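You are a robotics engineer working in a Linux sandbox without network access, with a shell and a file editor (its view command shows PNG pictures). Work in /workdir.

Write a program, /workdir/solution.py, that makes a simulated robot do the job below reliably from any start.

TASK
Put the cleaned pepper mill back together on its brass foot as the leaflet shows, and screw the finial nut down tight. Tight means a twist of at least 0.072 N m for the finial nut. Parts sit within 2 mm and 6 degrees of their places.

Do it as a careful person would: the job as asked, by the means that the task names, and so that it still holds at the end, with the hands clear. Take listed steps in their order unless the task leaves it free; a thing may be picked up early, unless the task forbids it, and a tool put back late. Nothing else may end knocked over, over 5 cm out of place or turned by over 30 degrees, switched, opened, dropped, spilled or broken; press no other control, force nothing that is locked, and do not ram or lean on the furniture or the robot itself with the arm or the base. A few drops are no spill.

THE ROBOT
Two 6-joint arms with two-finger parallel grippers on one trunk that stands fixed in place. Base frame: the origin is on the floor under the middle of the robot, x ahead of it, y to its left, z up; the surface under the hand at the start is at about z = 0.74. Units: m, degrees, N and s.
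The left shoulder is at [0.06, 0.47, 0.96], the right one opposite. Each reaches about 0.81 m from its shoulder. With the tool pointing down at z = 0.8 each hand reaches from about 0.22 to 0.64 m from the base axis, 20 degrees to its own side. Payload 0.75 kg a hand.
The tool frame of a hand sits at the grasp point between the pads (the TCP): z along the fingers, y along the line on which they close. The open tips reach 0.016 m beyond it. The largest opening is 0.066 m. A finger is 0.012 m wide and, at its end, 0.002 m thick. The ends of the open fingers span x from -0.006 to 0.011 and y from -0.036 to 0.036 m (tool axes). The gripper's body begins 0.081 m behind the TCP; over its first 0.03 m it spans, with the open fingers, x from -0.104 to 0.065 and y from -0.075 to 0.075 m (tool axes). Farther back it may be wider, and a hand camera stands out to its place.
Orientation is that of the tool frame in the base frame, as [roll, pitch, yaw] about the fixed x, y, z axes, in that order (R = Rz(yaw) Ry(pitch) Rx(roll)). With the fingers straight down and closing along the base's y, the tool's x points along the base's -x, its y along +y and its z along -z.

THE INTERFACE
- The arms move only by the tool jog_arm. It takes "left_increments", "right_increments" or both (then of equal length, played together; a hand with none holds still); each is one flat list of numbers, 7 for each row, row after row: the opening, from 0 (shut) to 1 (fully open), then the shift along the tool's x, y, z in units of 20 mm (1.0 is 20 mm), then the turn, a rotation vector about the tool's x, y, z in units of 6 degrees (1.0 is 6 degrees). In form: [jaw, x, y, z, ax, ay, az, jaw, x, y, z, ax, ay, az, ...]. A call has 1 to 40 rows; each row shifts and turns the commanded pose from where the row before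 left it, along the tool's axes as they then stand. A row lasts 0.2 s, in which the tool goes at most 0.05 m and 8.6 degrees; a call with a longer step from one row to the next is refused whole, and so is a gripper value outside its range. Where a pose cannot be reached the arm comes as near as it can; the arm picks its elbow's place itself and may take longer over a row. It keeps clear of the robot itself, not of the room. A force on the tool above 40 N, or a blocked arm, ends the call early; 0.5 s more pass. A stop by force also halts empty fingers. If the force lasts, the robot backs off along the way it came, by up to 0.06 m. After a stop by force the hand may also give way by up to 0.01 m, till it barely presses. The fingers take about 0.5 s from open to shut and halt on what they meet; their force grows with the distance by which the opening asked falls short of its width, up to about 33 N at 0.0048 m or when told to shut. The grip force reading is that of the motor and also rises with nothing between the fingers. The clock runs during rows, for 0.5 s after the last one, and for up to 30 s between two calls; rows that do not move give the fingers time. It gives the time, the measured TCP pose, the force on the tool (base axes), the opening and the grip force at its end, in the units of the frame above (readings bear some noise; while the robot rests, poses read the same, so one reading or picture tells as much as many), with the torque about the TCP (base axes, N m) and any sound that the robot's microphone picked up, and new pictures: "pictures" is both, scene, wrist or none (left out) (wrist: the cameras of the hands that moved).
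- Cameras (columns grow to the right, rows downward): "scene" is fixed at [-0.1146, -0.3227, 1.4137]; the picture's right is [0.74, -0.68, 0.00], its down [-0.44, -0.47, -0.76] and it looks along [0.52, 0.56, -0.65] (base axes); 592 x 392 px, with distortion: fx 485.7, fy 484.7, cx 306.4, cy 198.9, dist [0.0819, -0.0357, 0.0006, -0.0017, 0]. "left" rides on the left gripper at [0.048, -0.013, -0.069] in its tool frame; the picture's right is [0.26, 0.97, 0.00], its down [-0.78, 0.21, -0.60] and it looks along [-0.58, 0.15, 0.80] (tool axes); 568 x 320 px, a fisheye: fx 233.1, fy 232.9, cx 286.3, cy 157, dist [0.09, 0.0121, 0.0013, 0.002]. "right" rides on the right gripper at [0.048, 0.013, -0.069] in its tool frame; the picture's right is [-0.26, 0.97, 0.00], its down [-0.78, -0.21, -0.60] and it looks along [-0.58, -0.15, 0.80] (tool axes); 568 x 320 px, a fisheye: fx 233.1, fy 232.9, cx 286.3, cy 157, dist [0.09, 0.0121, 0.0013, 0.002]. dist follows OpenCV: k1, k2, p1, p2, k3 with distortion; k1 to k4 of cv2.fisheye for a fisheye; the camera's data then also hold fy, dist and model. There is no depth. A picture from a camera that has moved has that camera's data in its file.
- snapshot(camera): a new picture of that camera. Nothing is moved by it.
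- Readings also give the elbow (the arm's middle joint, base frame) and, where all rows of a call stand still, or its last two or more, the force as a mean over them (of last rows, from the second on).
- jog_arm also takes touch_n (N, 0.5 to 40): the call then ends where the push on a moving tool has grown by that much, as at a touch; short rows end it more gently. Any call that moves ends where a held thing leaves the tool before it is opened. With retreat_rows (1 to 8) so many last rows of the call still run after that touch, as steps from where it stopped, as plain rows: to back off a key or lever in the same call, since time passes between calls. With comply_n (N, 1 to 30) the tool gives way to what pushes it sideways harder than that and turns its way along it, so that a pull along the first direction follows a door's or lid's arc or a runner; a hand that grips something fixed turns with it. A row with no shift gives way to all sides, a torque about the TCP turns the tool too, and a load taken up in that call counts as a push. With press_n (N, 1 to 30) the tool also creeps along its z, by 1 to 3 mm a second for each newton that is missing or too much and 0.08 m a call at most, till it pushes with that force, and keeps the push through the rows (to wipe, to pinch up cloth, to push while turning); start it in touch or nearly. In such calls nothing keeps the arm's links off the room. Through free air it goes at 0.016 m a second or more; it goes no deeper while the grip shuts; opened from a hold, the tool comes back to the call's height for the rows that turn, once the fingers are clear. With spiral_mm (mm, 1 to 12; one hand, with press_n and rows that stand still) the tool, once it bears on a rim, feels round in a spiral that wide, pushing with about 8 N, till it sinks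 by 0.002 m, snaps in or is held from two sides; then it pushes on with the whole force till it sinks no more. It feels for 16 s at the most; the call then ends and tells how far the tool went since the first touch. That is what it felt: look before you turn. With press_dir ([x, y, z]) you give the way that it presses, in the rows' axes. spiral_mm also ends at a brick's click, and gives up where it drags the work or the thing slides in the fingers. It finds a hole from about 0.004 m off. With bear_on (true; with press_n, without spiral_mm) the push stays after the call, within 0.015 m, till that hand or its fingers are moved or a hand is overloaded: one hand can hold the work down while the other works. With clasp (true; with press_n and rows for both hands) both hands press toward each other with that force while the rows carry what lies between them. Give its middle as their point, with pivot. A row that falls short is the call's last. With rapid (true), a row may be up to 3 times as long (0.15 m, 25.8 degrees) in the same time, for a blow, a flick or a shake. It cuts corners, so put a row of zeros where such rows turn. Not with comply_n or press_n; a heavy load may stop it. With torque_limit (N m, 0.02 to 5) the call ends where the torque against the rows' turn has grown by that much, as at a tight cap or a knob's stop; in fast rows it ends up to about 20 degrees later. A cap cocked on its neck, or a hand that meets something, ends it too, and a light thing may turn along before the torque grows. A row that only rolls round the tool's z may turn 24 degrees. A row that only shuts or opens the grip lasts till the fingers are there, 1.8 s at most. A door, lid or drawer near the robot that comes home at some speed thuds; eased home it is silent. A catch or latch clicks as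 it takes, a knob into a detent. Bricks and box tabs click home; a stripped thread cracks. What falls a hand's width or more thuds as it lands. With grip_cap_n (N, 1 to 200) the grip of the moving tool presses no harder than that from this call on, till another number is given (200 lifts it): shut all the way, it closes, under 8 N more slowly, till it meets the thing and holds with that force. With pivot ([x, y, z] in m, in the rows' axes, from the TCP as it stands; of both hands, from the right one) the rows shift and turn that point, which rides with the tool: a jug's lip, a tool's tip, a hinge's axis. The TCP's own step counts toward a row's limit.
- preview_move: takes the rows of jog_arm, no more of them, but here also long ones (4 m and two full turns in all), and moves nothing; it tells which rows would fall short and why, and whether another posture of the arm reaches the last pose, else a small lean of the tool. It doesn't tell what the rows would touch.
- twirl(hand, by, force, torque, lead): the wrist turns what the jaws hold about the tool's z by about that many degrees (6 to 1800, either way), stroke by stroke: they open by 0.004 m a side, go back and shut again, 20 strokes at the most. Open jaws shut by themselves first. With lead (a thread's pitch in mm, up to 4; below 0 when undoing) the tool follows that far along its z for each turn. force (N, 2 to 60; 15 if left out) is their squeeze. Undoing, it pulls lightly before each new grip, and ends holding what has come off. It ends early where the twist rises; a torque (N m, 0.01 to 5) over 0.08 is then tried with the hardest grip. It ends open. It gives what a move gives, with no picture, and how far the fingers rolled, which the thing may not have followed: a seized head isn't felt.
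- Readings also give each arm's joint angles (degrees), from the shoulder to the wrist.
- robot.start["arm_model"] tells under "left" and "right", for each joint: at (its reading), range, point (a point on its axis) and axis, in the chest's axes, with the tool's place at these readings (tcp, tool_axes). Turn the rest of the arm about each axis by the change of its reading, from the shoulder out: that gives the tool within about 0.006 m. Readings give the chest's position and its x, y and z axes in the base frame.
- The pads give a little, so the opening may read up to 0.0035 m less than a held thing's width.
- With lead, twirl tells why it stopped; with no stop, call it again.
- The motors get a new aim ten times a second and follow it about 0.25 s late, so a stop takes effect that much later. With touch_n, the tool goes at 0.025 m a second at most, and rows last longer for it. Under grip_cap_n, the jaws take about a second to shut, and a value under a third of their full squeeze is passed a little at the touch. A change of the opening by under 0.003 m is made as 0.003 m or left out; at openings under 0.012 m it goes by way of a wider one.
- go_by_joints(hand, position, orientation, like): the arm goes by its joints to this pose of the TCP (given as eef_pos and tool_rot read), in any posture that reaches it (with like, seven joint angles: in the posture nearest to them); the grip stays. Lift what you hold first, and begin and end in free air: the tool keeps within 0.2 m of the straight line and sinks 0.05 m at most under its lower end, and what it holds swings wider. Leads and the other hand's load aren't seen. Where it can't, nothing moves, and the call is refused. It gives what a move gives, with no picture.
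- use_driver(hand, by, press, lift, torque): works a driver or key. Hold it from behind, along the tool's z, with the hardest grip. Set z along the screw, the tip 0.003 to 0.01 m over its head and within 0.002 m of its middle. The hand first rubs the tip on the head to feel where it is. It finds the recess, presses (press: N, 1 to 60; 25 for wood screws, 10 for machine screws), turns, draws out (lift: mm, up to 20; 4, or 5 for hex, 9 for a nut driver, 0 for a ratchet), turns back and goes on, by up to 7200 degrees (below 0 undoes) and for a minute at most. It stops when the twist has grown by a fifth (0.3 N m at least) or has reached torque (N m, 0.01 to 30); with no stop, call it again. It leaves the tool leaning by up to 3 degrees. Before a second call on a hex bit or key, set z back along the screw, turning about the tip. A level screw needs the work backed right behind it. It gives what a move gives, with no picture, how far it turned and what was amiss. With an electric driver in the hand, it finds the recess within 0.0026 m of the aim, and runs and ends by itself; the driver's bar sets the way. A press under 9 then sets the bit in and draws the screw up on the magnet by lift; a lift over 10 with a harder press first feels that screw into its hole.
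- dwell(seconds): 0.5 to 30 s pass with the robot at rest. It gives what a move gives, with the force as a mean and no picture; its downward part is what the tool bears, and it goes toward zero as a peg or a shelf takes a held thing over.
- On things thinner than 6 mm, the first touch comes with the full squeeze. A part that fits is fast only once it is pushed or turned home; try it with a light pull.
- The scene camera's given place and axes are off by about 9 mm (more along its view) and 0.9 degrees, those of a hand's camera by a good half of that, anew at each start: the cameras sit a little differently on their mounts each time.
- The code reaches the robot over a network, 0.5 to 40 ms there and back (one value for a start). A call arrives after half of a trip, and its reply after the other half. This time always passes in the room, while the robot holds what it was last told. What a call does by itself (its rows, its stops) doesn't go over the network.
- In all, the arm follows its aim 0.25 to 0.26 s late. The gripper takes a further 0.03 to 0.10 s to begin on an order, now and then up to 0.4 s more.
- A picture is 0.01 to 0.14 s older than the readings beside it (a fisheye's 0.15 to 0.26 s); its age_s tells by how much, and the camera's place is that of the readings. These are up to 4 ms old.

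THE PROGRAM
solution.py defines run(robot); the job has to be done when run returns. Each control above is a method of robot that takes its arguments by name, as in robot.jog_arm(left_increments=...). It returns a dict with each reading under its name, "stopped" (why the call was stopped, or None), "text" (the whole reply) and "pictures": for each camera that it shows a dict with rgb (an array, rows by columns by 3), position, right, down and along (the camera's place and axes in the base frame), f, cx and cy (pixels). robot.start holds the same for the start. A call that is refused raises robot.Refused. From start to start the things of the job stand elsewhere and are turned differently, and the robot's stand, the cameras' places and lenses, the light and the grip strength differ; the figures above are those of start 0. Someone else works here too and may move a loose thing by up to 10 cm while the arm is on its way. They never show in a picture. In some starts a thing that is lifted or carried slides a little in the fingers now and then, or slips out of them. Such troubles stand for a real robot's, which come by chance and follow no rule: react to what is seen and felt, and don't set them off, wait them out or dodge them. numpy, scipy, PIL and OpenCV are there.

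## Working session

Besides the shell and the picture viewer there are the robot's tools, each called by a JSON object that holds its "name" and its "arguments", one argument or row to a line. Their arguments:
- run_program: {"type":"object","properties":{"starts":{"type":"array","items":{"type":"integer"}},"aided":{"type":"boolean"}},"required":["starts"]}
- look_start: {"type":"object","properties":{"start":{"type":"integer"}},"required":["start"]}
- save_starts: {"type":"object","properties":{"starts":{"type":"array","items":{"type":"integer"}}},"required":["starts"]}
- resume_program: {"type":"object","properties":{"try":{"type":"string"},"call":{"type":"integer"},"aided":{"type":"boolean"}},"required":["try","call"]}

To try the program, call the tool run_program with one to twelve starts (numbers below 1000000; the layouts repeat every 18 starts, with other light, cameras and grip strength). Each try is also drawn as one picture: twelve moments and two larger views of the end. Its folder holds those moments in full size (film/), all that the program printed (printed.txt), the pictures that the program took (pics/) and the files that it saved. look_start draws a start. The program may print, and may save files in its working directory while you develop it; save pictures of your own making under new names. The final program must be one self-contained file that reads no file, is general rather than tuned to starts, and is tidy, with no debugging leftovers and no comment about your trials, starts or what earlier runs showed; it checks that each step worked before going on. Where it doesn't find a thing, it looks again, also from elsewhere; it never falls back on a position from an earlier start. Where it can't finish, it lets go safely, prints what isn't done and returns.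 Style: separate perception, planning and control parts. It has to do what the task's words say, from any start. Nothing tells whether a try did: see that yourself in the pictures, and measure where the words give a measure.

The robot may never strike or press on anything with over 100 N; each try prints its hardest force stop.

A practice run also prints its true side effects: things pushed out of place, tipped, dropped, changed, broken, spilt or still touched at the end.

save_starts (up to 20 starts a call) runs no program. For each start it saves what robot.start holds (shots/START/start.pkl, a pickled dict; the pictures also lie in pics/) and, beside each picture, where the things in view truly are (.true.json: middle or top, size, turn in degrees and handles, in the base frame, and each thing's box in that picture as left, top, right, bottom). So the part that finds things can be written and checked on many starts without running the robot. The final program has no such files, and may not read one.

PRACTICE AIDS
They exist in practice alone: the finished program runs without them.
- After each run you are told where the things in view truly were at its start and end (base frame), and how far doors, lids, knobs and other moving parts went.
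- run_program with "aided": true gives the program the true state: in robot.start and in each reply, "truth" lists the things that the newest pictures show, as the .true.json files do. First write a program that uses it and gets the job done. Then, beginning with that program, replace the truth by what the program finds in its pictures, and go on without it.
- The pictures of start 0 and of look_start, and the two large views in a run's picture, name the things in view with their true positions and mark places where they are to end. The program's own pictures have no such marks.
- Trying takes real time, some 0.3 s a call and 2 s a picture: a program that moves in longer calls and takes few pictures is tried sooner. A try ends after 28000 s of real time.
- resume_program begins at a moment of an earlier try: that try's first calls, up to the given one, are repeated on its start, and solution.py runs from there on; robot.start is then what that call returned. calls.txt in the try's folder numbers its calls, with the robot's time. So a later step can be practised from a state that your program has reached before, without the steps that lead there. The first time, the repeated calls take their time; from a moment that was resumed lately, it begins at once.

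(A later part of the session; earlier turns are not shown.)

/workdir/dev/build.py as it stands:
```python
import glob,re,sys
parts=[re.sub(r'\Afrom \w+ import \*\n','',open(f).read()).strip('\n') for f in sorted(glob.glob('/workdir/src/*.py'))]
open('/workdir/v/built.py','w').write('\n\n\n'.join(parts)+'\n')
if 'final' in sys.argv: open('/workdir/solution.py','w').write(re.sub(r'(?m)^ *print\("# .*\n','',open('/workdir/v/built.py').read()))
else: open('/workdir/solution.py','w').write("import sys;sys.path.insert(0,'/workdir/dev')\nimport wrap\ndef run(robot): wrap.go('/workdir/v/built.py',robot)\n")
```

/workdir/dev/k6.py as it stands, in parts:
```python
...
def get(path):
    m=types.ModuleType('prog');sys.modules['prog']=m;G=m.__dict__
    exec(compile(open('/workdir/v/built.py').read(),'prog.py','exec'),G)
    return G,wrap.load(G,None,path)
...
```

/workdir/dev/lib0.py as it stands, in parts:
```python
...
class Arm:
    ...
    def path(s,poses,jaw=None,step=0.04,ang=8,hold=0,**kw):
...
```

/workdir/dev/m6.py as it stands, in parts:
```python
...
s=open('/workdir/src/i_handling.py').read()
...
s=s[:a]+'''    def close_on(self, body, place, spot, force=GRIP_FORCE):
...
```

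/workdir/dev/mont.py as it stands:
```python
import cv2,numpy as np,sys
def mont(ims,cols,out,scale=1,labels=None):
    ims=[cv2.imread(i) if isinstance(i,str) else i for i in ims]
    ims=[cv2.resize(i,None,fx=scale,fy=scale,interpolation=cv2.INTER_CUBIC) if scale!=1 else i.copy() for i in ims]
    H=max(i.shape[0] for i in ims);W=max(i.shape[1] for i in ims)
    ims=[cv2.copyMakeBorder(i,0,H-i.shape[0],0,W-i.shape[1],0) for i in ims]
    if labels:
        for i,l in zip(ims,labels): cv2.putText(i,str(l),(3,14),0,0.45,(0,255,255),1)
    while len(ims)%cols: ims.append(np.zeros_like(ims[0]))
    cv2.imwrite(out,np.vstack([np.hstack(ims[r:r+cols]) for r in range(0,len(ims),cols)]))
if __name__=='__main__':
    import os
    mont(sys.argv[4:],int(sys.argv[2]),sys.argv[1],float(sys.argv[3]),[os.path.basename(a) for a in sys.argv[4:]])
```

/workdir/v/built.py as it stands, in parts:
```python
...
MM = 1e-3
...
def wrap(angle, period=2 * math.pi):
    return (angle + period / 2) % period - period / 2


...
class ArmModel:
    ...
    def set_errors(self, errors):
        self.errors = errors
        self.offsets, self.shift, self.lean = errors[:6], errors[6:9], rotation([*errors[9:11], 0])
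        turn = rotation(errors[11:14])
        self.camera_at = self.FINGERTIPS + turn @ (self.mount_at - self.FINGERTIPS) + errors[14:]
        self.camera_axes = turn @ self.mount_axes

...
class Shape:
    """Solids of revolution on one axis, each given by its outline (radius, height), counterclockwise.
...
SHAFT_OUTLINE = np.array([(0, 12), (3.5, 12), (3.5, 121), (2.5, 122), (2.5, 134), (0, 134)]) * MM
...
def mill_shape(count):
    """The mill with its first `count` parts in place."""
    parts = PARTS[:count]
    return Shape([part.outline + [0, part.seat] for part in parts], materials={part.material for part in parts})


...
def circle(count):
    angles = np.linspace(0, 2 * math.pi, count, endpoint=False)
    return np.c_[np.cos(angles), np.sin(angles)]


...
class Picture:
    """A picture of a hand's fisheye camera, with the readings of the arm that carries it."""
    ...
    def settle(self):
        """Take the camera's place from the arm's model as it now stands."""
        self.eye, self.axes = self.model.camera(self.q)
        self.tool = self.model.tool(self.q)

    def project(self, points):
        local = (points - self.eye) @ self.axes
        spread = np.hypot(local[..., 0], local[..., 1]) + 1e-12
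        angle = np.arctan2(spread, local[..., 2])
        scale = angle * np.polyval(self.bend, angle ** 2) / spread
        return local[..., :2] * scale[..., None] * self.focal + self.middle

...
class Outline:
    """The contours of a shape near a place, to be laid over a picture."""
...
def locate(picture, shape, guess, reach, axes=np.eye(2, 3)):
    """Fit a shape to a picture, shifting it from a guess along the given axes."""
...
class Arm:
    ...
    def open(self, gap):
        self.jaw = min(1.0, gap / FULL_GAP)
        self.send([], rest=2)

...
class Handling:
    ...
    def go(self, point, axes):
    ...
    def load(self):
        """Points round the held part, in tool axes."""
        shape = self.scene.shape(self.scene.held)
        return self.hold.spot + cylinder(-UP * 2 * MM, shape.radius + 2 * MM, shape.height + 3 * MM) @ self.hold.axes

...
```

View /workdir/v/m.png

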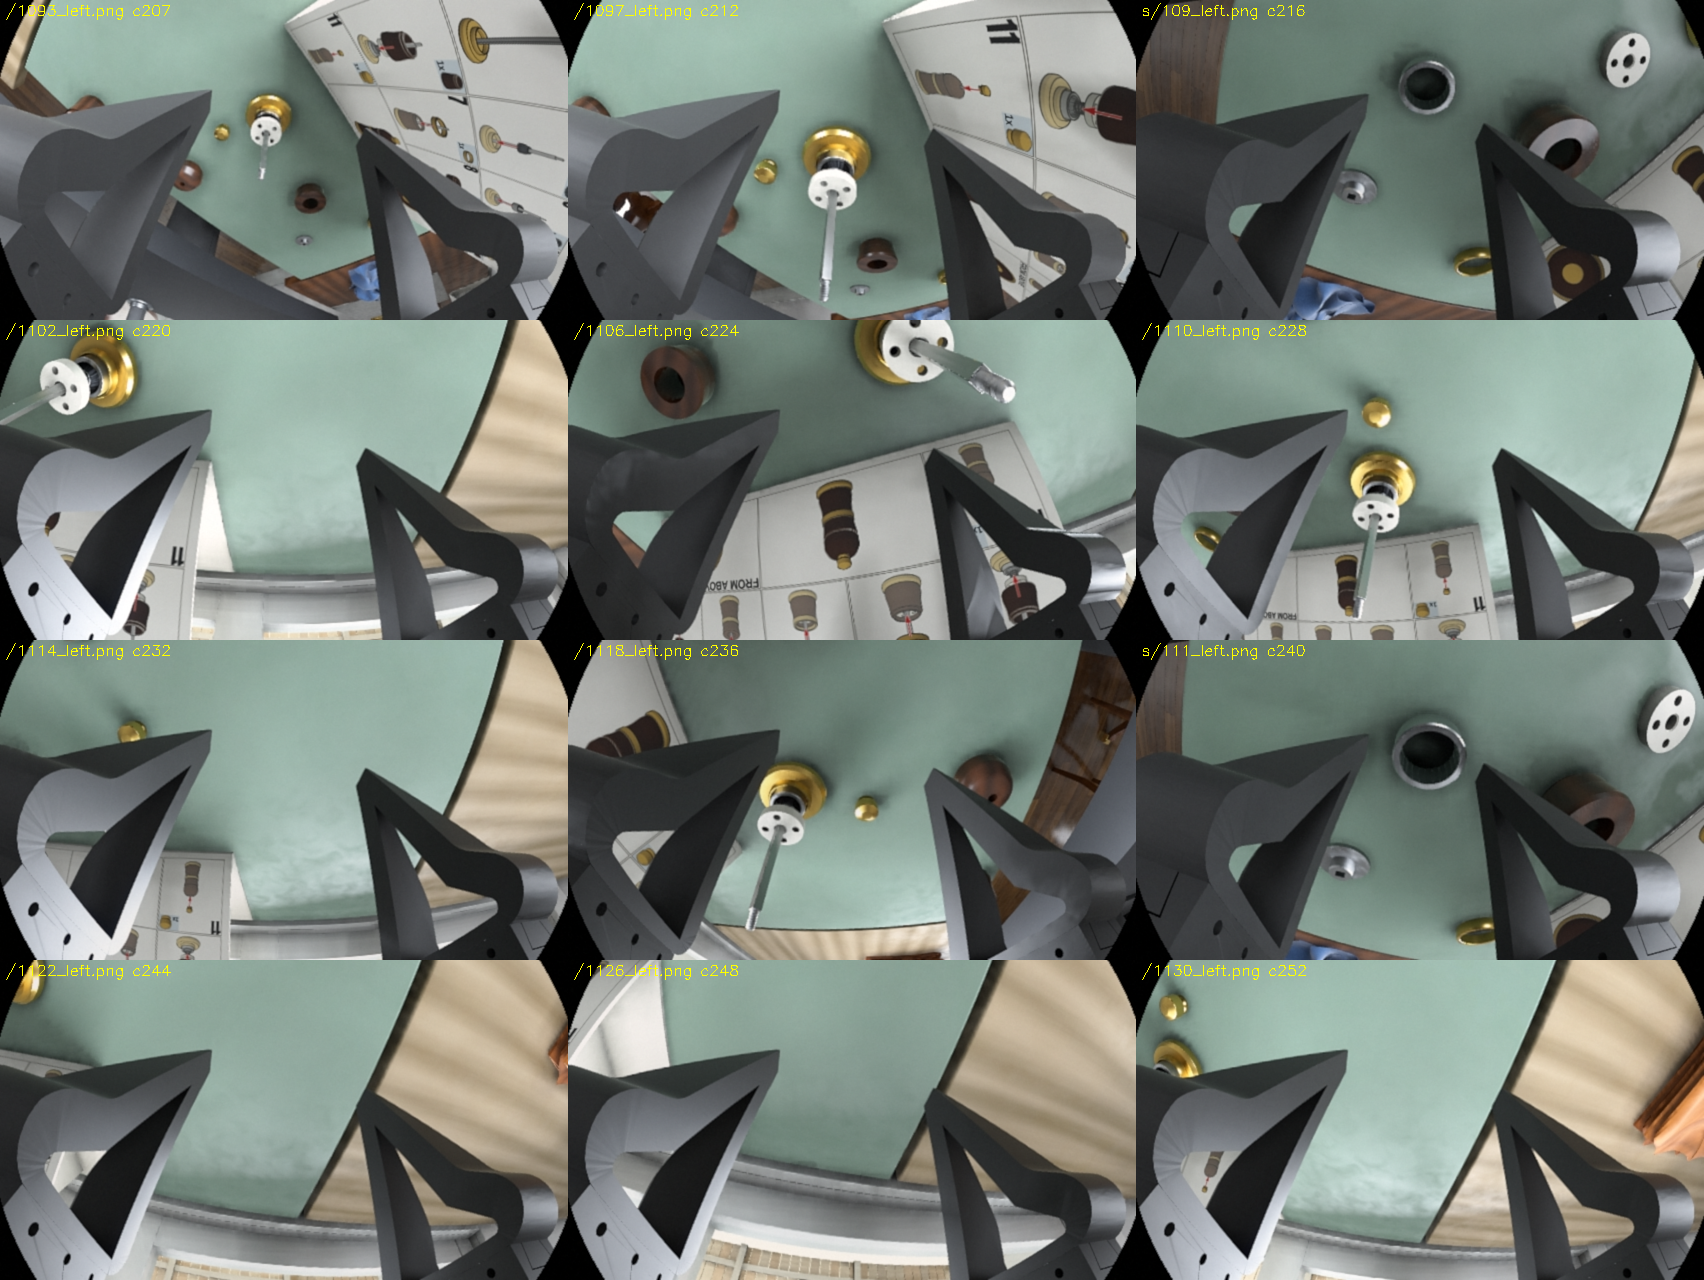

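View /workdir/v/m2.png

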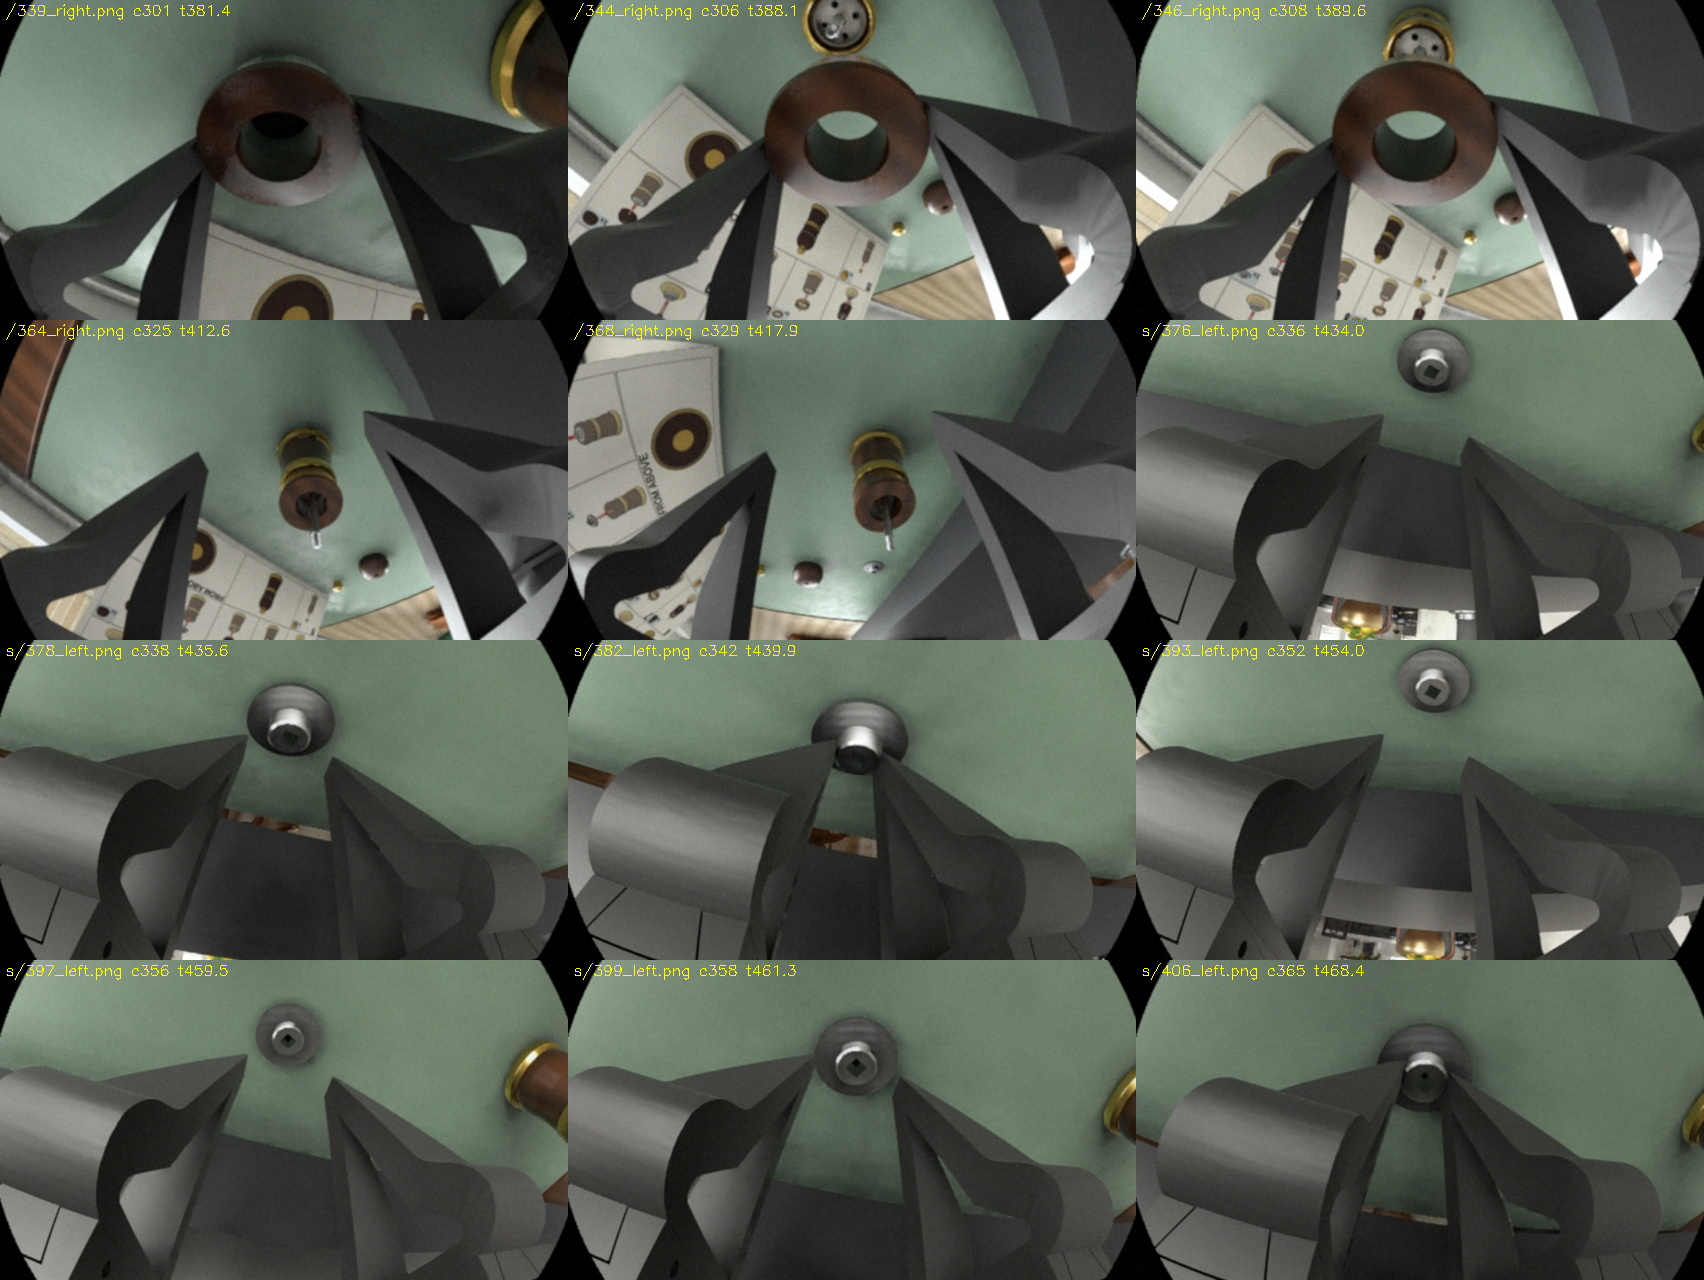

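```bash
cd /workdir; python dev/build.py; cat > solution.py <<'E'
import sys;sys.path.insert(0,'/workdir/dev')
import wrap
class Lim:
    def __init__(s,r): s.r=r;s.n=0;s.start=r.start;s.Refused=r.Refused
    def __getattr__(s,k):
        def f(**a):
            s.n+=1
            if s.n>400: raise KeyError('enough')
            return getattr(s.r,k)(**a)
        return f
def run(robot): wrap.go('/workdir/v/built.py',Lim(robot))
E
python - <<'E'
import glob,cv2,numpy as np,os
fs=sorted(glob.glob('runs/078_start92/pics/*.png'),key=lambda f:int(os.path.basename(f).split('_')[0]))
calls=[l.split() for l in open('runs/078_start92/calls.txt') if 'snapshot' in l]
off=len(fs)-len(calls)
idx=[i for i,c in enumerate(calls) if 212<=int(c[0])<=276]
ims=[]
for i in idx[:12]:
    im=cv2.imread(fs[i+off]);cv2.putText(im,fs[i+off][-14:]+' c'+calls[i][0],(5,15),0,0.5,(0,255,255),1);ims.append(im)
cv2.imwrite('v/m.png',np.vstack([np.hstack(ims[i:i+3]) for i in range(0,12,3)]))
E
cat dev/k6.py
```

```text
import sys,types,pickle,time;sys.path[:0]=['/workdir/dev']
import numpy as np,wrap
np.set_printoptions(precision=3,suppress=True,linewidth=200)
def get(path):
    m=types.ModuleType('prog');sys.modules['prog']=m;G=m.__dict__
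    exec(compile(open('/workdir/v/built.py').read(),'prog.py','exec'),G)
    return G,wrap.load(G,None,path)
if __name__=='__main__':
    import glob
    G,job=get(glob.glob('/workdir/runs/061_start65/state_fit1_*')[0]);globals().update({k:v for k,v in G.items() if k!='__name__'})
    sc,pl=job.scene,job.planner;cone=PARTS[1]
    print({p.name:m.place[:2] for p,m in sc.marks.items()})
    sc.renew(cone,np.array([0.178,0.217,TABLE]));place=sc.place(cone)
    for label,obst in (('all',pl.obstacles(without=cone)),('slab',grid([TRUNK], np.arange(-0.5, 0.6, 0.012), [0.772, 0.804, 0.836]))):
      for hand in HANDS:
        for tilt in np.array([0,10,-10,20,-20,30,-30,40,-40,50,-50])*DEG:
            across = PAD_MIDDLE + 6 * MM * math.sin(tilt);end = np.array([across, 0, FINGER_END])
            spot = end - tool_axes(0, tilt).T @ UP * (cone.lowest_grip + 1 * MM * abs(math.sin(tilt)))
            out=[]
            for yaw in pl.yaws(hand,place):
                axes=tool_axes(yaw,tilt);pt=place-axes@spot
                if job.arms[hand].model.joints(pt,axes,3*DEG) is None: continue
                at=room(obst,gripper_boxes(opening(cone.width)),[(pt,axes)])
                s=pl.stance(hand,place,[(axes,spot,opening(cone.width))],obst)
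                if at>0: out.append('%d:%.0f/%s'%(np.degrees(wrap(yaw)),at*1e3,'%.0f'%(s.room*1e3) if s else '-'))
            print(label,hand,'%.0f'%(tilt/DEG),out)
```

View /workdir/v/m.png

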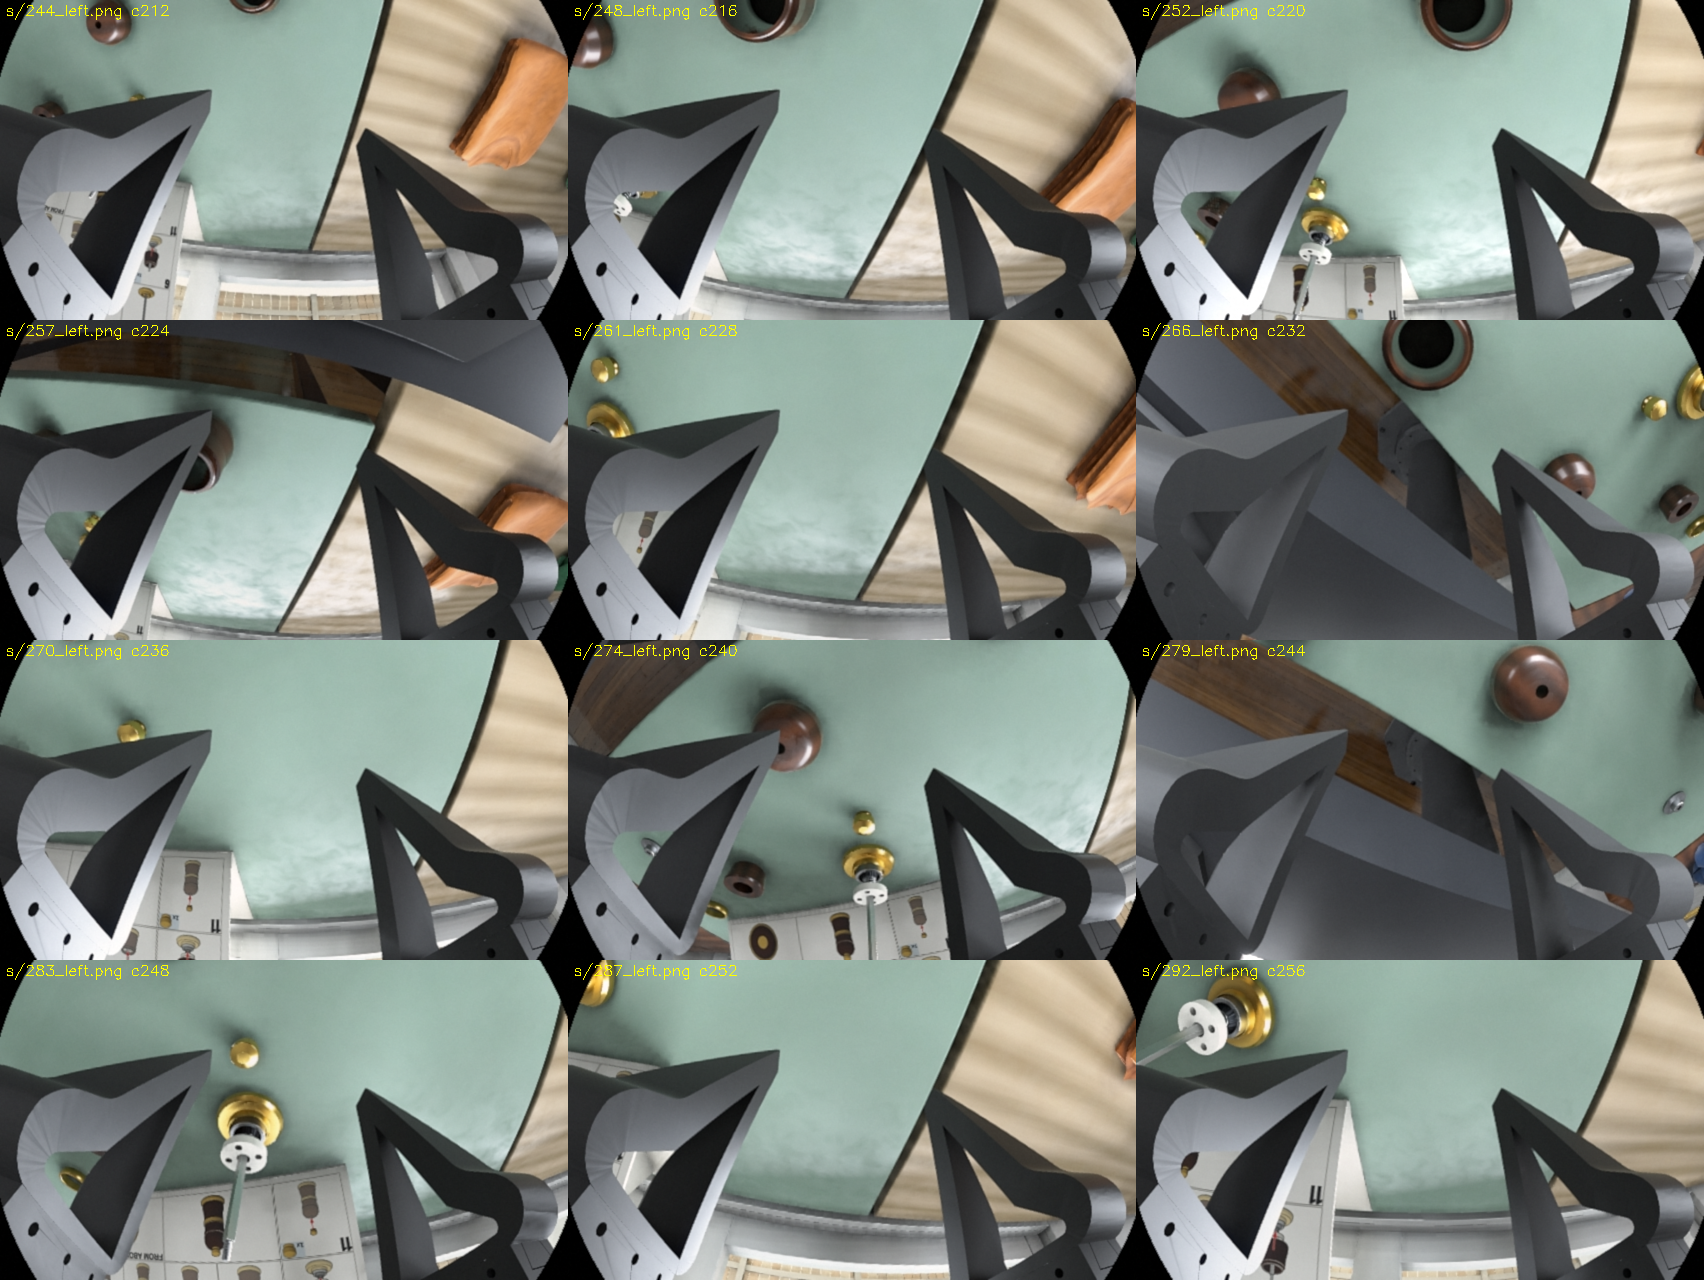

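{"name": "run_program", "arguments": {
  "starts": [83,92],
  "aided": true
}}

```text
start 83: the program ran to its end; ended at 521 s after 400 calls; force stops 0; side effects: pm plate is still touched; picture: runs/079_start83/film.png
truly, at the start (base frame, m): mill foot middle [0.292, 0.013, 0.807], turned -49.0 degrees; cone burr middle [0.236, 0.173, 0.749], turned 69.0 degrees; ring burr middle [0.276, 0.095, 0.747], turned -86.0 degrees; spring middle [0.418, 0.133, 0.748], turned -10.0 degrees; shaft guide middle [0.337, 0.162, 0.744], turned -101.0 degrees; tall barrel middle [0.251, 0.323, 0.764], turned 82.0 degrees; brass band middle [0.297, -0.148, 0.746], turned 12.0 degrees; short barrel middle [0.395, -0.064, 0.754], turned 131.0 degrees; drive plate middle [0.222, 0.247, 0.746], turned 171.0 degrees; mill head middle [0.339, 0.285, 0.756], turned 63.0 degrees; finial nut middle [0.433, 0.31, 0.75], turned 32.0 degrees; pepper mill leaflet middle [0.574, 0.14, 0.873], turned -90.0 degrees
truly, at the end (base frame, m): mill foot middle [0.294, 0.016, 0.807], turned -55.0 degrees; shaft guide middle [0.295, 0.016, 0.789], turned -107.0 degrees; tall barrel middle [0.295, 0.016, 0.776], turned -169.0 degrees; brass band middle [0.295, 0.016, 0.8], turned -105.0 degrees; short barrel middle [0.296, 0.017, 0.818], turned 143.0 degrees; drive plate middle [0.294, 0.015, 0.867], turned -91.0 degrees; mill head middle [0.339, 0.285, 0.756], turned 63.0 degrees; finial nut middle [0.433, 0.31, 0.75], turned 32.0 degrees; blue napkin middle [0.3, -0.411, 0.759], its own corners [[0.216, -0.413, 0.75], [0.294, -0.519, 0.742], [0.342, -0.312, 0.76], [0.27, -0.293, 0.743]], 21% lying open; pepper mill leaflet middle [0.574, 0.14, 0.873], turned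 -90.0 degrees
313 Trying again, since the brass band is not where it was.
ENDED KeyError('enough') [('send', 1426), ('call', 1367), ('f', 9), ('f', 8)]
calls 401

start 92: the program ran to its end; ended at 519 s after 400 calls; force stops 0; side effects: none; picture: runs/079_start92/film.png
truly, at the start (base frame, m): mill foot middle [0.493, 0.209, 0.807], turned 115.0 degrees; cone burr middle [0.395, 0.151, 0.749], turned 91.0 degrees; ring burr middle [0.36, 0.028, 0.747], turned -175.0 degrees; spring middle [0.43, 0.413, 0.748], turned -140.0 degrees; shaft guide middle [0.456, 0.123, 0.744], turned 46.0 degrees; tall barrel middle [0.327, 0.433, 0.764], turned 59.0 degrees; brass band middle [0.528, -0.114, 0.746], turned -92.0 degrees; short barrel middle [0.453, 0.047, 0.754], turned 5.0 degrees; drive plate middle [0.359, -0.079, 0.746], turned -168.0 degrees; mill head middle [0.312, 0.211, 0.756], turned -43.0 degrees; finial nut middle [0.423, 0.231, 0.75], turned 86.0 degrees; pepper mill leaflet middle [0.674, 0.082, 0.873], turned -90.0 degrees; blue napkin middle [0.4, -0.411, 0.759], its own corners [[0.316, -0.414, 0.75], [0.394, -0.519, 0.742], [0.442, -0.312, 0.76], [0.369, -0.293, 0.743]], 21% lying open
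truly, at the end (base frame, m): mill foot middle [0.491, 0.209, 0.807], turned 128.0 degrees; tall barrel middle [0.491, 0.209, 0.776], turned 38.0 degrees; brass band middle [0.492, 0.21, 0.8], turned 68.0 degrees; short barrel middle [0.493, 0.209, 0.818], turned 25.0 degrees; drive plate middle [0.359, -0.079, 0.746], turned -168.0 degrees; mill head middle [0.312, 0.211, 0.756], turned -43.0 degrees; finial nut middle [0.423, 0.231, 0.75], turned 86.0 degrees; blue napkin middle [0.4, -0.411, 0.759], its own corners [[0.316, -0.414, 0.75], [0.394, -0.519, 0.742], [0.442, -0.312, 0.76], [0.369, -0.293, 0.743]], 21% lying open; pepper mill leaflet middle [0.674, 0.082, 0.873], turned -90.0 degrees; folded orange t-shirt middle [0.362, 0.815, 0.771], turned -89.0 degrees; folded orange t-shirt middle [0.365, 0.819, 0.75], turned -91.0 degrees
  ! 329 fit/fetch/set_down ['stopped in row 2 (right hand): the held thing left the tool; the commanded pose is now the measured one']
329 Trying again, since the right arm stopped: stopped in row 2 (right hand): the held thing left the tool; the commanded pose is now the measured one.
404 Trying again, since the brass band is not where it was.
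ENDED KeyError('enough') [('send', 1426), ('call', 1367), ('f', 9), ('f', 8)]
calls 401
```

```bash
cd /workdir; tail -22 runs/079_start83/trace.txt; echo; tail -12 runs/079_start92/trace.txt; python - <<'E'
import pickle,numpy as np,sys,types
sys.path.insert(0,'dev')
np.set_printoptions(precision=1,suppress=True,linewidth=200)
L=pickle.load(open('runs/079_start83/log.pkl','rb'))
for e in L:
    if e['k']=='move' and e['built']>=7 and ('lower' in e['w'] or 'align' in e['w'] or 'let_go' in e['w']):
        p,a=e['pose'];s=e['spot']
        print(e['n'],'%.0f'%e['t'],e['w'][4:],e['h'],(p+a@s-[0,0,.74])*1e3,'gap %.1f'%(e['gap']*1e3),'q5 %.0f aim5 %.0f'%(np.degrees(e['q'][5]),np.degrees(e['aim'][5])),e['f'],'tilt',np.degrees(a[:2,2]))
    if e['k']=='pic' and e['built']>=7:
        print('  pic',e['n'],e['w'][4:],{k:(np.round(np.array(v.get('middle',v.get('top')))*1e3,1).tolist(),v.get('turn')) for k,v in e['truth'].items() if k in('mill foot','short barrel','drive plate')},'mark',e['marks'].get('mill foot')*1e3)
E
python - <<'E'
import glob,cv2,numpy as np,os
fs=sorted(glob.glob('runs/078_start83/pics/*.png'),key=lambda f:int(os.path.basename(f).split('_')[0]))
calls=[l.split() for l in open('runs/078_start83/calls.txt') if 'snapshot' in l]
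off=len(fs)-len(calls)
idx=[i for i,c in enumerate(calls) if 468<=float(c[1])]
ims=[]
for i in idx[:24]:
    im=cv2.imread(fs[i+off])[:200,170:410];im=cv2.resize(im,None,fx=1.25,fy=1.25);cv2.putText(im,fs[i+off][-13:-4]+' c'+calls[i][0]+' t'+calls[i][1],(5,15),0,0.5,(0,255,255),1);ims.append(im)
cv2.imwrite('v/m2.png',np.vstack([np.hstack(ims[i:i+6]) for i in range(0,24,6)]))
E
sed -n 365,395p runs/078_start83/calls.txt | tr '\n' ';'
```

```text
155 # take spring left yaw -89 tilt 0 room 14 at [41. 13.]
170 # align spring
201 # rise spring -3.6 0.59
201 # take shaft guide left yaw -48 tilt 0 room 39 at [33. 16.]
216 # align shaft guide
248 # rise shaft guide -2.5 0.74
248 # take tall barrel left yaw -173 tilt -0 room 24 at [24. 32.]
263 # align tall barrel
299 # rise tall barrel -2.1 0.61
299 # take brass band right yaw 54 tilt 0 room 31 at [ 30. -14.]
313 Trying again, since the brass band is not where it was.
332 # examine brass band
351 # take brass band right yaw 179 tilt 0 room 15 at [ 24. -17.]
367 # align brass band
401 # rise brass band -2.3 0.97
401 # take short barrel right yaw 51 tilt 0 room 20 at [39. -6.]
417 # align short barrel
449 # rise short barrel -0.4 0.58
449 # take drive plate left yaw -175 tilt 20 room 15 at [21. 25.]
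474 # set_down left yaw 169 tilt 20 room 20 at [23. 22.]
486 # take drive plate left yaw -176 tilt -0 room 15 at [23. 22.]
501 # align drive plate

339 # examine brass band
359 # take brass band right yaw 23 tilt 20 room 16 at [ 53. -11.]
375 # set_down right yaw 111 tilt 20 room 29 at [29.  4.]
389 # take brass band left yaw -62 tilt 0 room 26 at [29.  3.]
404 Trying again, since the brass band is not where it was.
411 # take brass band left yaw -102 tilt -0 room 25 at [37. -2.]
427 # align brass band
458 # rise brass band 0.5 1.23
458 # take short barrel left yaw -47 tilt 0 room 41 at [46.  5.]
473 # align short barrel
506 # rise short barrel -1.5 0.54
506 # take drive plate right yaw 53 tilt 0 room 50 at [36. -8.]
365 468.4 s snapshot;366 470.3 s jog_arm;367 475.7 s jog_arm;368 476.4 s go_by_joints;369 477.7 s jog_arm;370 477.7 s snapshot;371 479.2 s jog_arm;372 479.2 s snapshot;373 480.6 s jog_arm;374 481.9 s jog_arm;375 483.2 s jog_arm;376 486.5 s jog_arm;377 489.8 s jog_arm;378 493.2 s jog_arm;379 494.1 s jog_arm;380 496.2 s jog_arm;381 496.9 s go_by_joints;382 496.9 s snapshot;383 501.0 s jog_arm;384 501.7 s go_by_joints;385 503.6 s jog_arm;386 505.2 s jog_arm;387 506.7 s jog_arm;388 507.6 s jog_arm;389 508.7 s jog_arm;390 510.6 s jog_arm;391 510.6 s snapshot;392 512.9 s jog_arm;393 513.6 s go_by_joints;394 515.6 s jog_arm;395 515.6 s snapshot;Traceback (most recent call last):
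  File "<stdin>", line 10, in <module>
TypeError: unsupported operand type(s) for *: 'NoneType' and 'float'
```

View /workdir/v/m2.png

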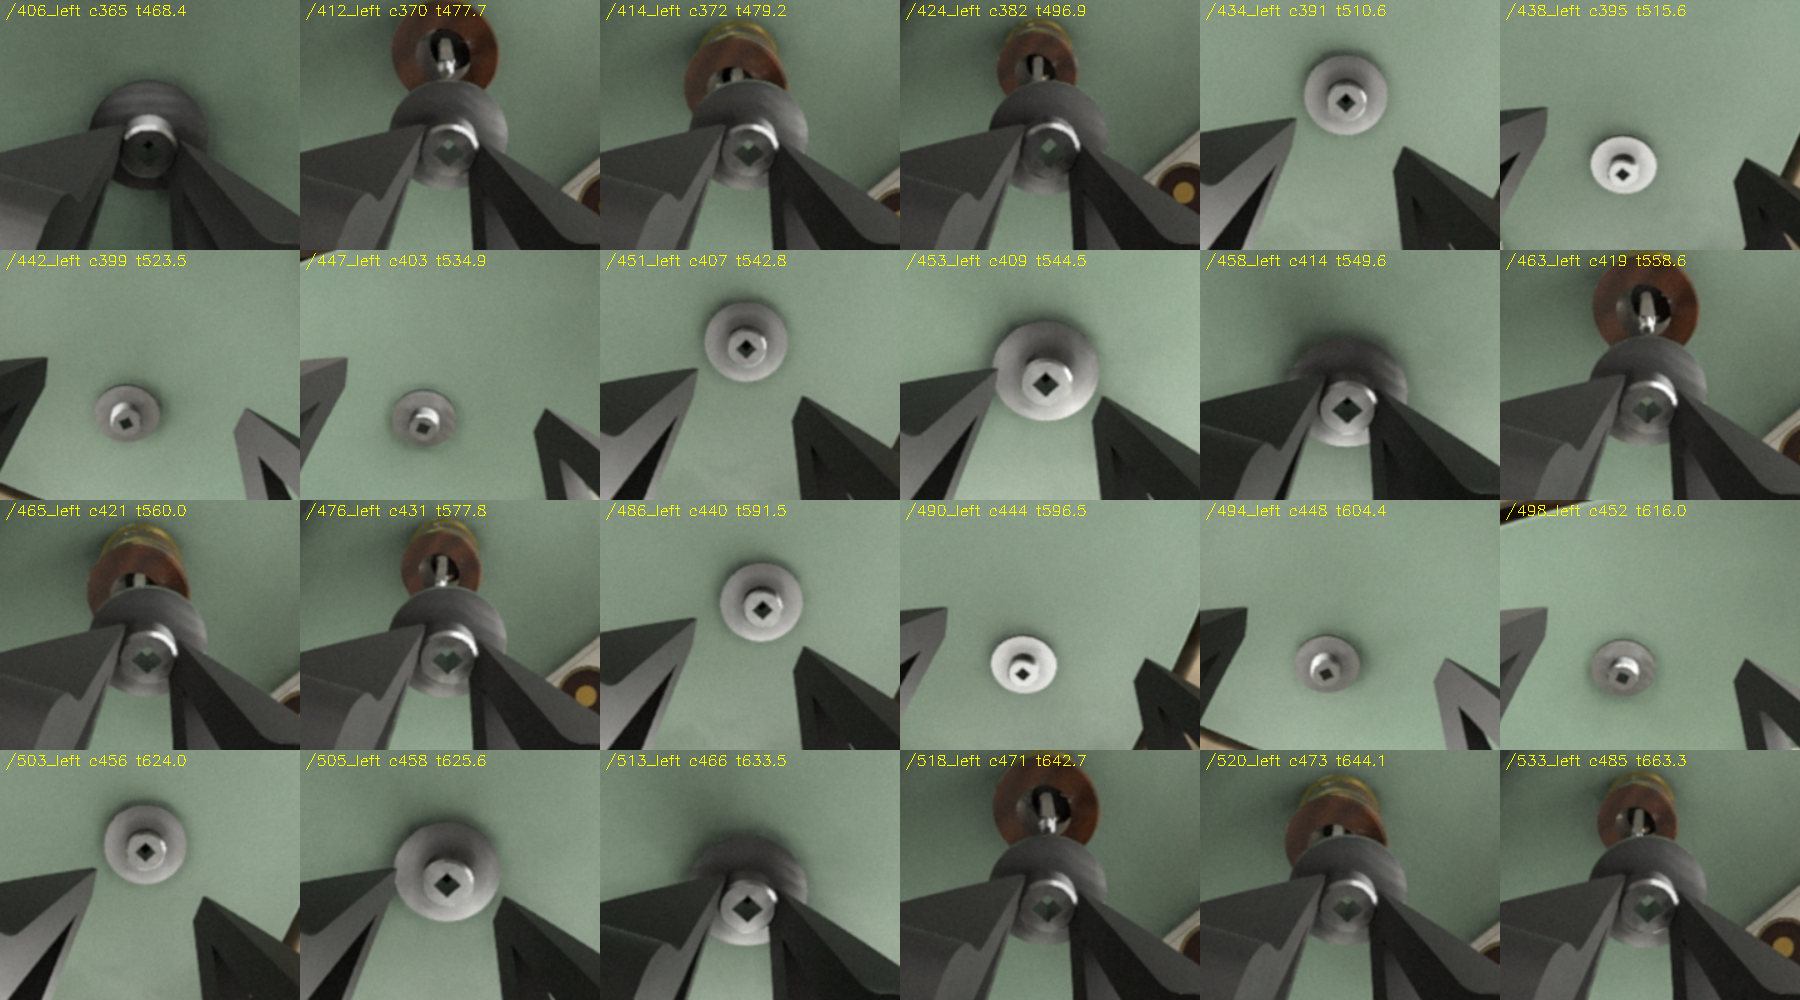

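```bash
cd /workdir; cat > dev/p1.py <<'E'
import sys;sys.path.insert(0,'/workdir/dev')
from k6 import *
import glob,copy
run=sys.argv[1]
G,job=get(sorted(glob.glob(f'/workdir/runs/{run}/state_fit1_*'))[0]);globals().update({k:v for k,v in G.items() if k!='__name__'})
np.set_printoptions(precision=1,suppress=True,linewidth=200)
L=pickle.load(open(f'/workdir/runs/{run}/log.pkl','rb'))
def pic(e):
    m=copy.deepcopy(job.arms[e['h']].model);m.mount_at,m.mount_axes=e['model'][:2];m.set_errors(e['model'][2])
    d=dict(e['data']);d['rgb']=cv2.imdecode(d['rgb'],1);return Picture(d,m,e['q'],e['gap'])
TIP=Shape([SHAFT_OUTLINE.clip([0,0.1],None)[1:]]) if 0 else Shape([np.array([(0,100),(3.5,100),(3.5,121),(2.5,122),(2.5,134),(0,134)])*MM])
ims=[]
for i,e in enumerate(L):
    if e['k']=='move' and e['built']>=8 and ('lower' in e['w'] or 'align' in e['w']):
        p,a=e['pose'];s=e['spot']
        print(e['n'],'%.0f'%e['t'],e['w'][4:],e['h'],(p+a@s-[0,0,.74])*1e3,'gap %.1f'%(e['gap']*1e3),'q5 %.0f'%(np.degrees(e['q'][5])),e['f'])
    if e['k']=='pic' and 'align/sight' in e['w']:
        n=next(x for x in L[i+1:] if x['k']=='pic');P=pic(e);used=n['marks']['mill foot']
        P.model.set_errors(n['model'][2]);P.settle()
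        f=locate(P,mill_shape(e['built']),used,6*MM);t=locate(P,TIP,used,6*MM)
        tr=e['truth'].get('mill foot');
        print('pic',e['n'],e['held'],'before',e['marks']['mill foot'][:2]*1e3,'used',used[:2]*1e3,'fit',(f.place-used)[:2]*1e3,'%.2f %.2f'%(f.strength,f.share),'tip',(t.place-used)[:2]*1e3,'%.2f %.2f'%(t.strength,t.share),tr and (np.array(tr['middle'])-used)[:2]*1e3)
        im=cv2.resize(P.rgb[:,:,::-1],None,fx=4,fy=4,interpolation=cv2.INTER_CUBIC)
        for sh,c in((mill_shape(e['built']),(0,255,255)),(TIP,(0,0,255))):
            for u in P.project(Outline(P,sh,used).points): cv2.circle(im,tuple(((u+.5)*4).astype(int)),1,c,-1)
        ims.append(im[:400,950:1400])
from mont import mont;mont(ims,4,'/workdir/v/m.png')
E
python dev/p1.py 079_start83
```

```text
Traceback (most recent call last):
  File "/workdir/dev/p1.py", line 7, in <module>
    L=pickle.load(open(f'/workdir/runs/{run}/log.pkl','rb'))
                  ~~~~^^^^^^^^^^^^^^^^^^^^^^^^^^^^^^^^^^^^^
FileNotFoundError: [Errno 2] No such file or directory: '/workdir/runs/<function run at 0x7f9b57c67420>/log.pkl'
```

View /workdir/v/m.png

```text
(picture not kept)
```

```bash
cd /workdir; sed -i 's/^run=sys/RUN=sys/; s/{run}/{RUN}/g' dev/p1.py; python dev/p1.py 079_start83; cat src/e_calibration.py
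```

```text
from d_measure import *
# =====================================================================
# Perception: calibration of the arms from what they see
# =====================================================================

@dataclass(eq=False)
class Mark:
    """A place where a thing stands or stood."""

    place: np.ndarray


@dataclass
class Sighting:
    hand: str
    q: np.ndarray
    ray: np.ndarray         # toward a point of the thing's axis, in the camera's axes
    height: float           # of that point
    mark: Mark
    error: float            # angle


class Calibration:
    """Bundle adjustment: the arms' errors and the marks' places that best explain all sightings."""

    def __init__(self, models):
        self.models, self.sightings = models, []

    def add(self, picture, fit, mark):
        point = fit.place + UP * fit.height
        ray = (point - picture.eye) @ picture.axes
        error = (0.25 + 1.5 / math.sqrt(fit.length) + (1 - fit.share)) / picture.focal[0]
        self.sightings.append(Sighting(picture.model.hand, picture.q, ray / norm(ray), point[2], mark, error))

    def solve(self, rounds=3, tolerance=1.5):
        """Sightings that are off by much more than `tolerance` times their error count for little."""
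        marks = list(dict.fromkeys(s.mark for s in self.sightings))
        spread = ArmModel.SPREAD
        for _ in range(rounds):
            size = 2 * len(spread) + 2 * len(marks)
            prior = np.r_[np.tile(spread, 2), np.full(2 * len(marks), 0.1)] ** -2
            normal = np.diag(prior)
            gradient = prior * np.r_[self.models["left"].errors, self.models["right"].errors, np.zeros(2 * len(marks))]
            for index, hand in enumerate(HANDS):
                sightings = [s for s in self.sightings if s.hand == hand]
                if not sightings:
                    continue
                misses, by_errors, by_place = self.linearise(self.models[hand], sightings)
                slopes = np.zeros((len(sightings), 3, size))
                slopes[..., index * len(spread):(index + 1) * len(spread)] = by_errors
                for slope, sighting, block in zip(slopes, sightings, by_place):
                    first = 2 * len(spread) + 2 * marks.index(sighting.mark)
                    slope[:, first:first + 2] = block
                weighted = (slopes / (1 + (misses ** 2).sum(1) / tolerance ** 2)[:, None, None]).reshape(-1, size)
                normal += weighted.T @ slopes.reshape(-1, size)
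                gradient += weighted.T @ misses.ravel()
            step = -np.linalg.solve(normal, gradient)
            for hand, change in zip(HANDS, step[:2 * len(spread)].reshape(2, -1)):
                self.models[hand].set_errors(self.models[hand].errors + change)
            for mark, change in zip(marks, step[2 * len(spread):].reshape(-1, 2)):
                mark.place = mark.place + [*change, 0]

    @staticmethod
    def linearise(model, sightings):
        """Misses in units of each sighting's error, and their slopes by the arm's errors and by the mark's place."""
        postures, posture_of = np.unique([s.q for s in sightings], axis=0, return_inverse=True)
        points = np.array([at_height(s.mark.place, s.height) for s in sightings])
        rays, errors = np.array([s.ray for s in sightings]), np.array([[s.error] for s in sightings])
        known = model.errors

        def misses(change=0.0, shift=0.0):
            model.set_errors(known + change)
            eyes, axes = (np.array(values)[posture_of.ravel()] for values in zip(*map(model.camera, postures)))
            local = np.einsum("ni,nij->nj", points + shift - eyes, axes)
            return (local / np.linalg.norm(local, axis=1, keepdims=True) - rays) / errors

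        by_errors = np.stack([misses(change=1e-6 * unit) for unit in np.eye(len(known))], -1)
        by_place = np.stack([misses(shift=1e-6 * unit) for unit in np.eye(2, 3)], -1)
        present = misses()
        return present, (by_errors - present[..., None]) / 1e-6, (by_place - present[..., None]) / 1e-6
Traceback (most recent call last):
  File "/workdir/dev/p1.py", line 22, in <module>
    print('pic',e['n'],e['held'],'before',e['marks']['mill foot'][:2]*1e3,'used',used[:2]*1e3,'fit',(f.place-used)[:2]*1e3,'%.2f %.2f'%(f.strength,f.share),'tip',(t.place-used)[:2]*1e3,'%.2f %.2f'%(t.strength,t.share),tr and (np.array(tr['middle'])-used)[:2]*1e3)
                                                                                                                                                                                                                                           ~~^^^^^^^^^^
KeyError: 'middle'
```

View /workdir/v/m.png

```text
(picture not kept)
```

```bash
cd /workdir; python - <<'E'
import pickle
L=pickle.load(open('runs/079_start83/log.pkl','rb'))
print([e for e in L if e['k']=='pic' and 'mill foot' in e['truth']][0]['truth']['mill foot'])
E
sed -i "s/tr and (np.array(tr\['middle'\])-used)\[:2\]\*1e3/tr and (np.array(tr.get('center',tr.get('pos',tr.get('position',tr.get('centre',used)))))-used)[:2]*1e3/" dev/p1.py; python dev/p1.py 079_start83; ls -d runs/*/log.pkl | tail -40 | tr '\n' ' '
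```

```text
{'name': 'mill foot', 'centre': [0.292, 0.013, 0.807], 'size': [0.064, 0.064, 0.134], 'yaw': -49.0, 'tilt': 0, 'foot_top_z': [0.74, 0.874]}
pic 61 cone burr before [286.9  13.9] used [286.6  14.2] fit [-0.7  0.7] 0.58 1.00 tip [-0.4  0.3] 0.53 1.00 [ 5.4 -1.2]
pic 101 ring burr before [287.7  14.1] used [287.8  14.2] fit [0.9 0.8] 0.52 0.96 tip [-0.4  0.9] 0.53 1.00 [ 5.2 -1.2]
pic 136 spring before [288.3  14.3] used [288.5  14.5] fit [0.4 0.5] 0.62 1.00 tip [-1.1  0.7] 0.57 1.00 [ 4.5 -1.5]
pic 176 shaft guide before [288.   13.7] used [288.   13.9] fit [0.7 1.4] 0.64 0.94 tip [-7.3  6.7] 0.79 1.00 [ 5.  -0.9]
pic 211 tall barrel before [287.9  19.3] used [287.9  19.3] fit [ 0.3 -5.2] 0.49 0.77 tip [1.8 3.9] 0.82 1.00 [ 5.1 -6.3]
pic 286 brass band before [290.4  16.4] used [290.1  16. ] fit [-2.4  1.2] 0.59 0.64 tip [-2.4  1.8] 0.48 1.00 [ 3.9 -1. ]
pic 326 short barrel before [291.8  20. ] used [291.8  20. ] fit [-3.4 -3.9] 0.59 0.58 tip [-3.4 -2.3] 0.56 1.00 [ 2.2 -5. ]
387 506 align left [301.6   4.  199.1] gap 16.5 q5 -3 [-6.4, 16.3, -3.9]
389 508 align left [301.5   3.2 152.9] gap 16.5 q5 -3 [1.1, -2.4, 3.3]
pic 390 drive plate before [291.8  20. ] used [291.8  20. ] fit [-1.6 -2.9] 0.46 0.85 tip [-3.2 -1.8] 0.89 1.00 [ 2.2 -5. ]
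391 510 align/line left [291.3  19.8 150.9] gap 16.5 q5 -3 [6.7, -15.3, -1.0]
393 511 align/sink left [292.4  20.7 139.4] gap 16.5 q5 -3 [1.6, -1.7, 3.1]
394 512 align/trim left [292.1  20.9 138.3] gap 16.5 q5 -3 [-1.5, 2.6, 0.9]
395 513 align/trim left [291.6  19.2 137.4] gap 16.5 q5 -3 [2.6, -3.7, 2.6]
396 514 align/trim left [290.9  22.  135.8] gap 16.5 q5 -3 [-4.1, 7.6, -0.6]
397 515 align/trim left [292.1  19.9 135.1] gap 16.5 q5 -3 [1.8, -4.9, 2.4]
398 516 lower/sink left [292.6  18.2 133.1] gap 16.5 q5 -3 [3.4, -4.6, 13.1]
399 519 lower/work_past/wiggle left [288.1  22.7 122.2] gap 16.5 q5 -3 [-0.8, 0.0, 1.5]
400 521 lower/sink left [289.8  16.7 119.7] gap 16.5 q5 -3 [0.4, -2.4, 12.0]
401 521 lower/work_past/grip left [289.8  16.7 119.7] gap 16.5 q5 -3 [0.4, -2.4, 12.0]
runs/041_start41/log.pkl runs/042_start29/log.pkl runs/043_start29/log.pkl runs/044_start41/log.pkl runs/045_start31/log.pkl runs/046_start29/log.pkl runs/047_start29/log.pkl runs/048_start31/log.pkl runs/049_start41/log.pkl runs/050_start40/log.pkl runs/051_start41/log.pkl runs/051_start42/log.pkl runs/051_start43/log.pkl runs/051_start44/log.pkl runs/052_start41/log.pkl runs/053_start41/log.pkl runs/054_start40/log.pkl runs/056_start49/log.pkl runs/058_start56/log.pkl runs/058_start57/log.pkl runs/058_start59/log.pkl runs/061_start65/log.pkl runs/061_start66/log.pkl runs/062_start66/log.pkl runs/063_start66/log.pkl runs/064_start65/log.pkl runs/065_start65/log.pkl runs/066_start65/log.pkl runs/067_start65/log.pkl runs/068_start66/log.pkl runs/070_start70/log.pkl runs/071_start70/log.pkl runs/072_start70/log.pkl runs/073_start70/log.pkl runs/074_start70/log.pkl runs/075_start70/log.pkl runs/076_start70/log.pkl runs/077_start70/log.pkl runs/079_start83/log.pkl runs/079_start92/log.pkl 
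```

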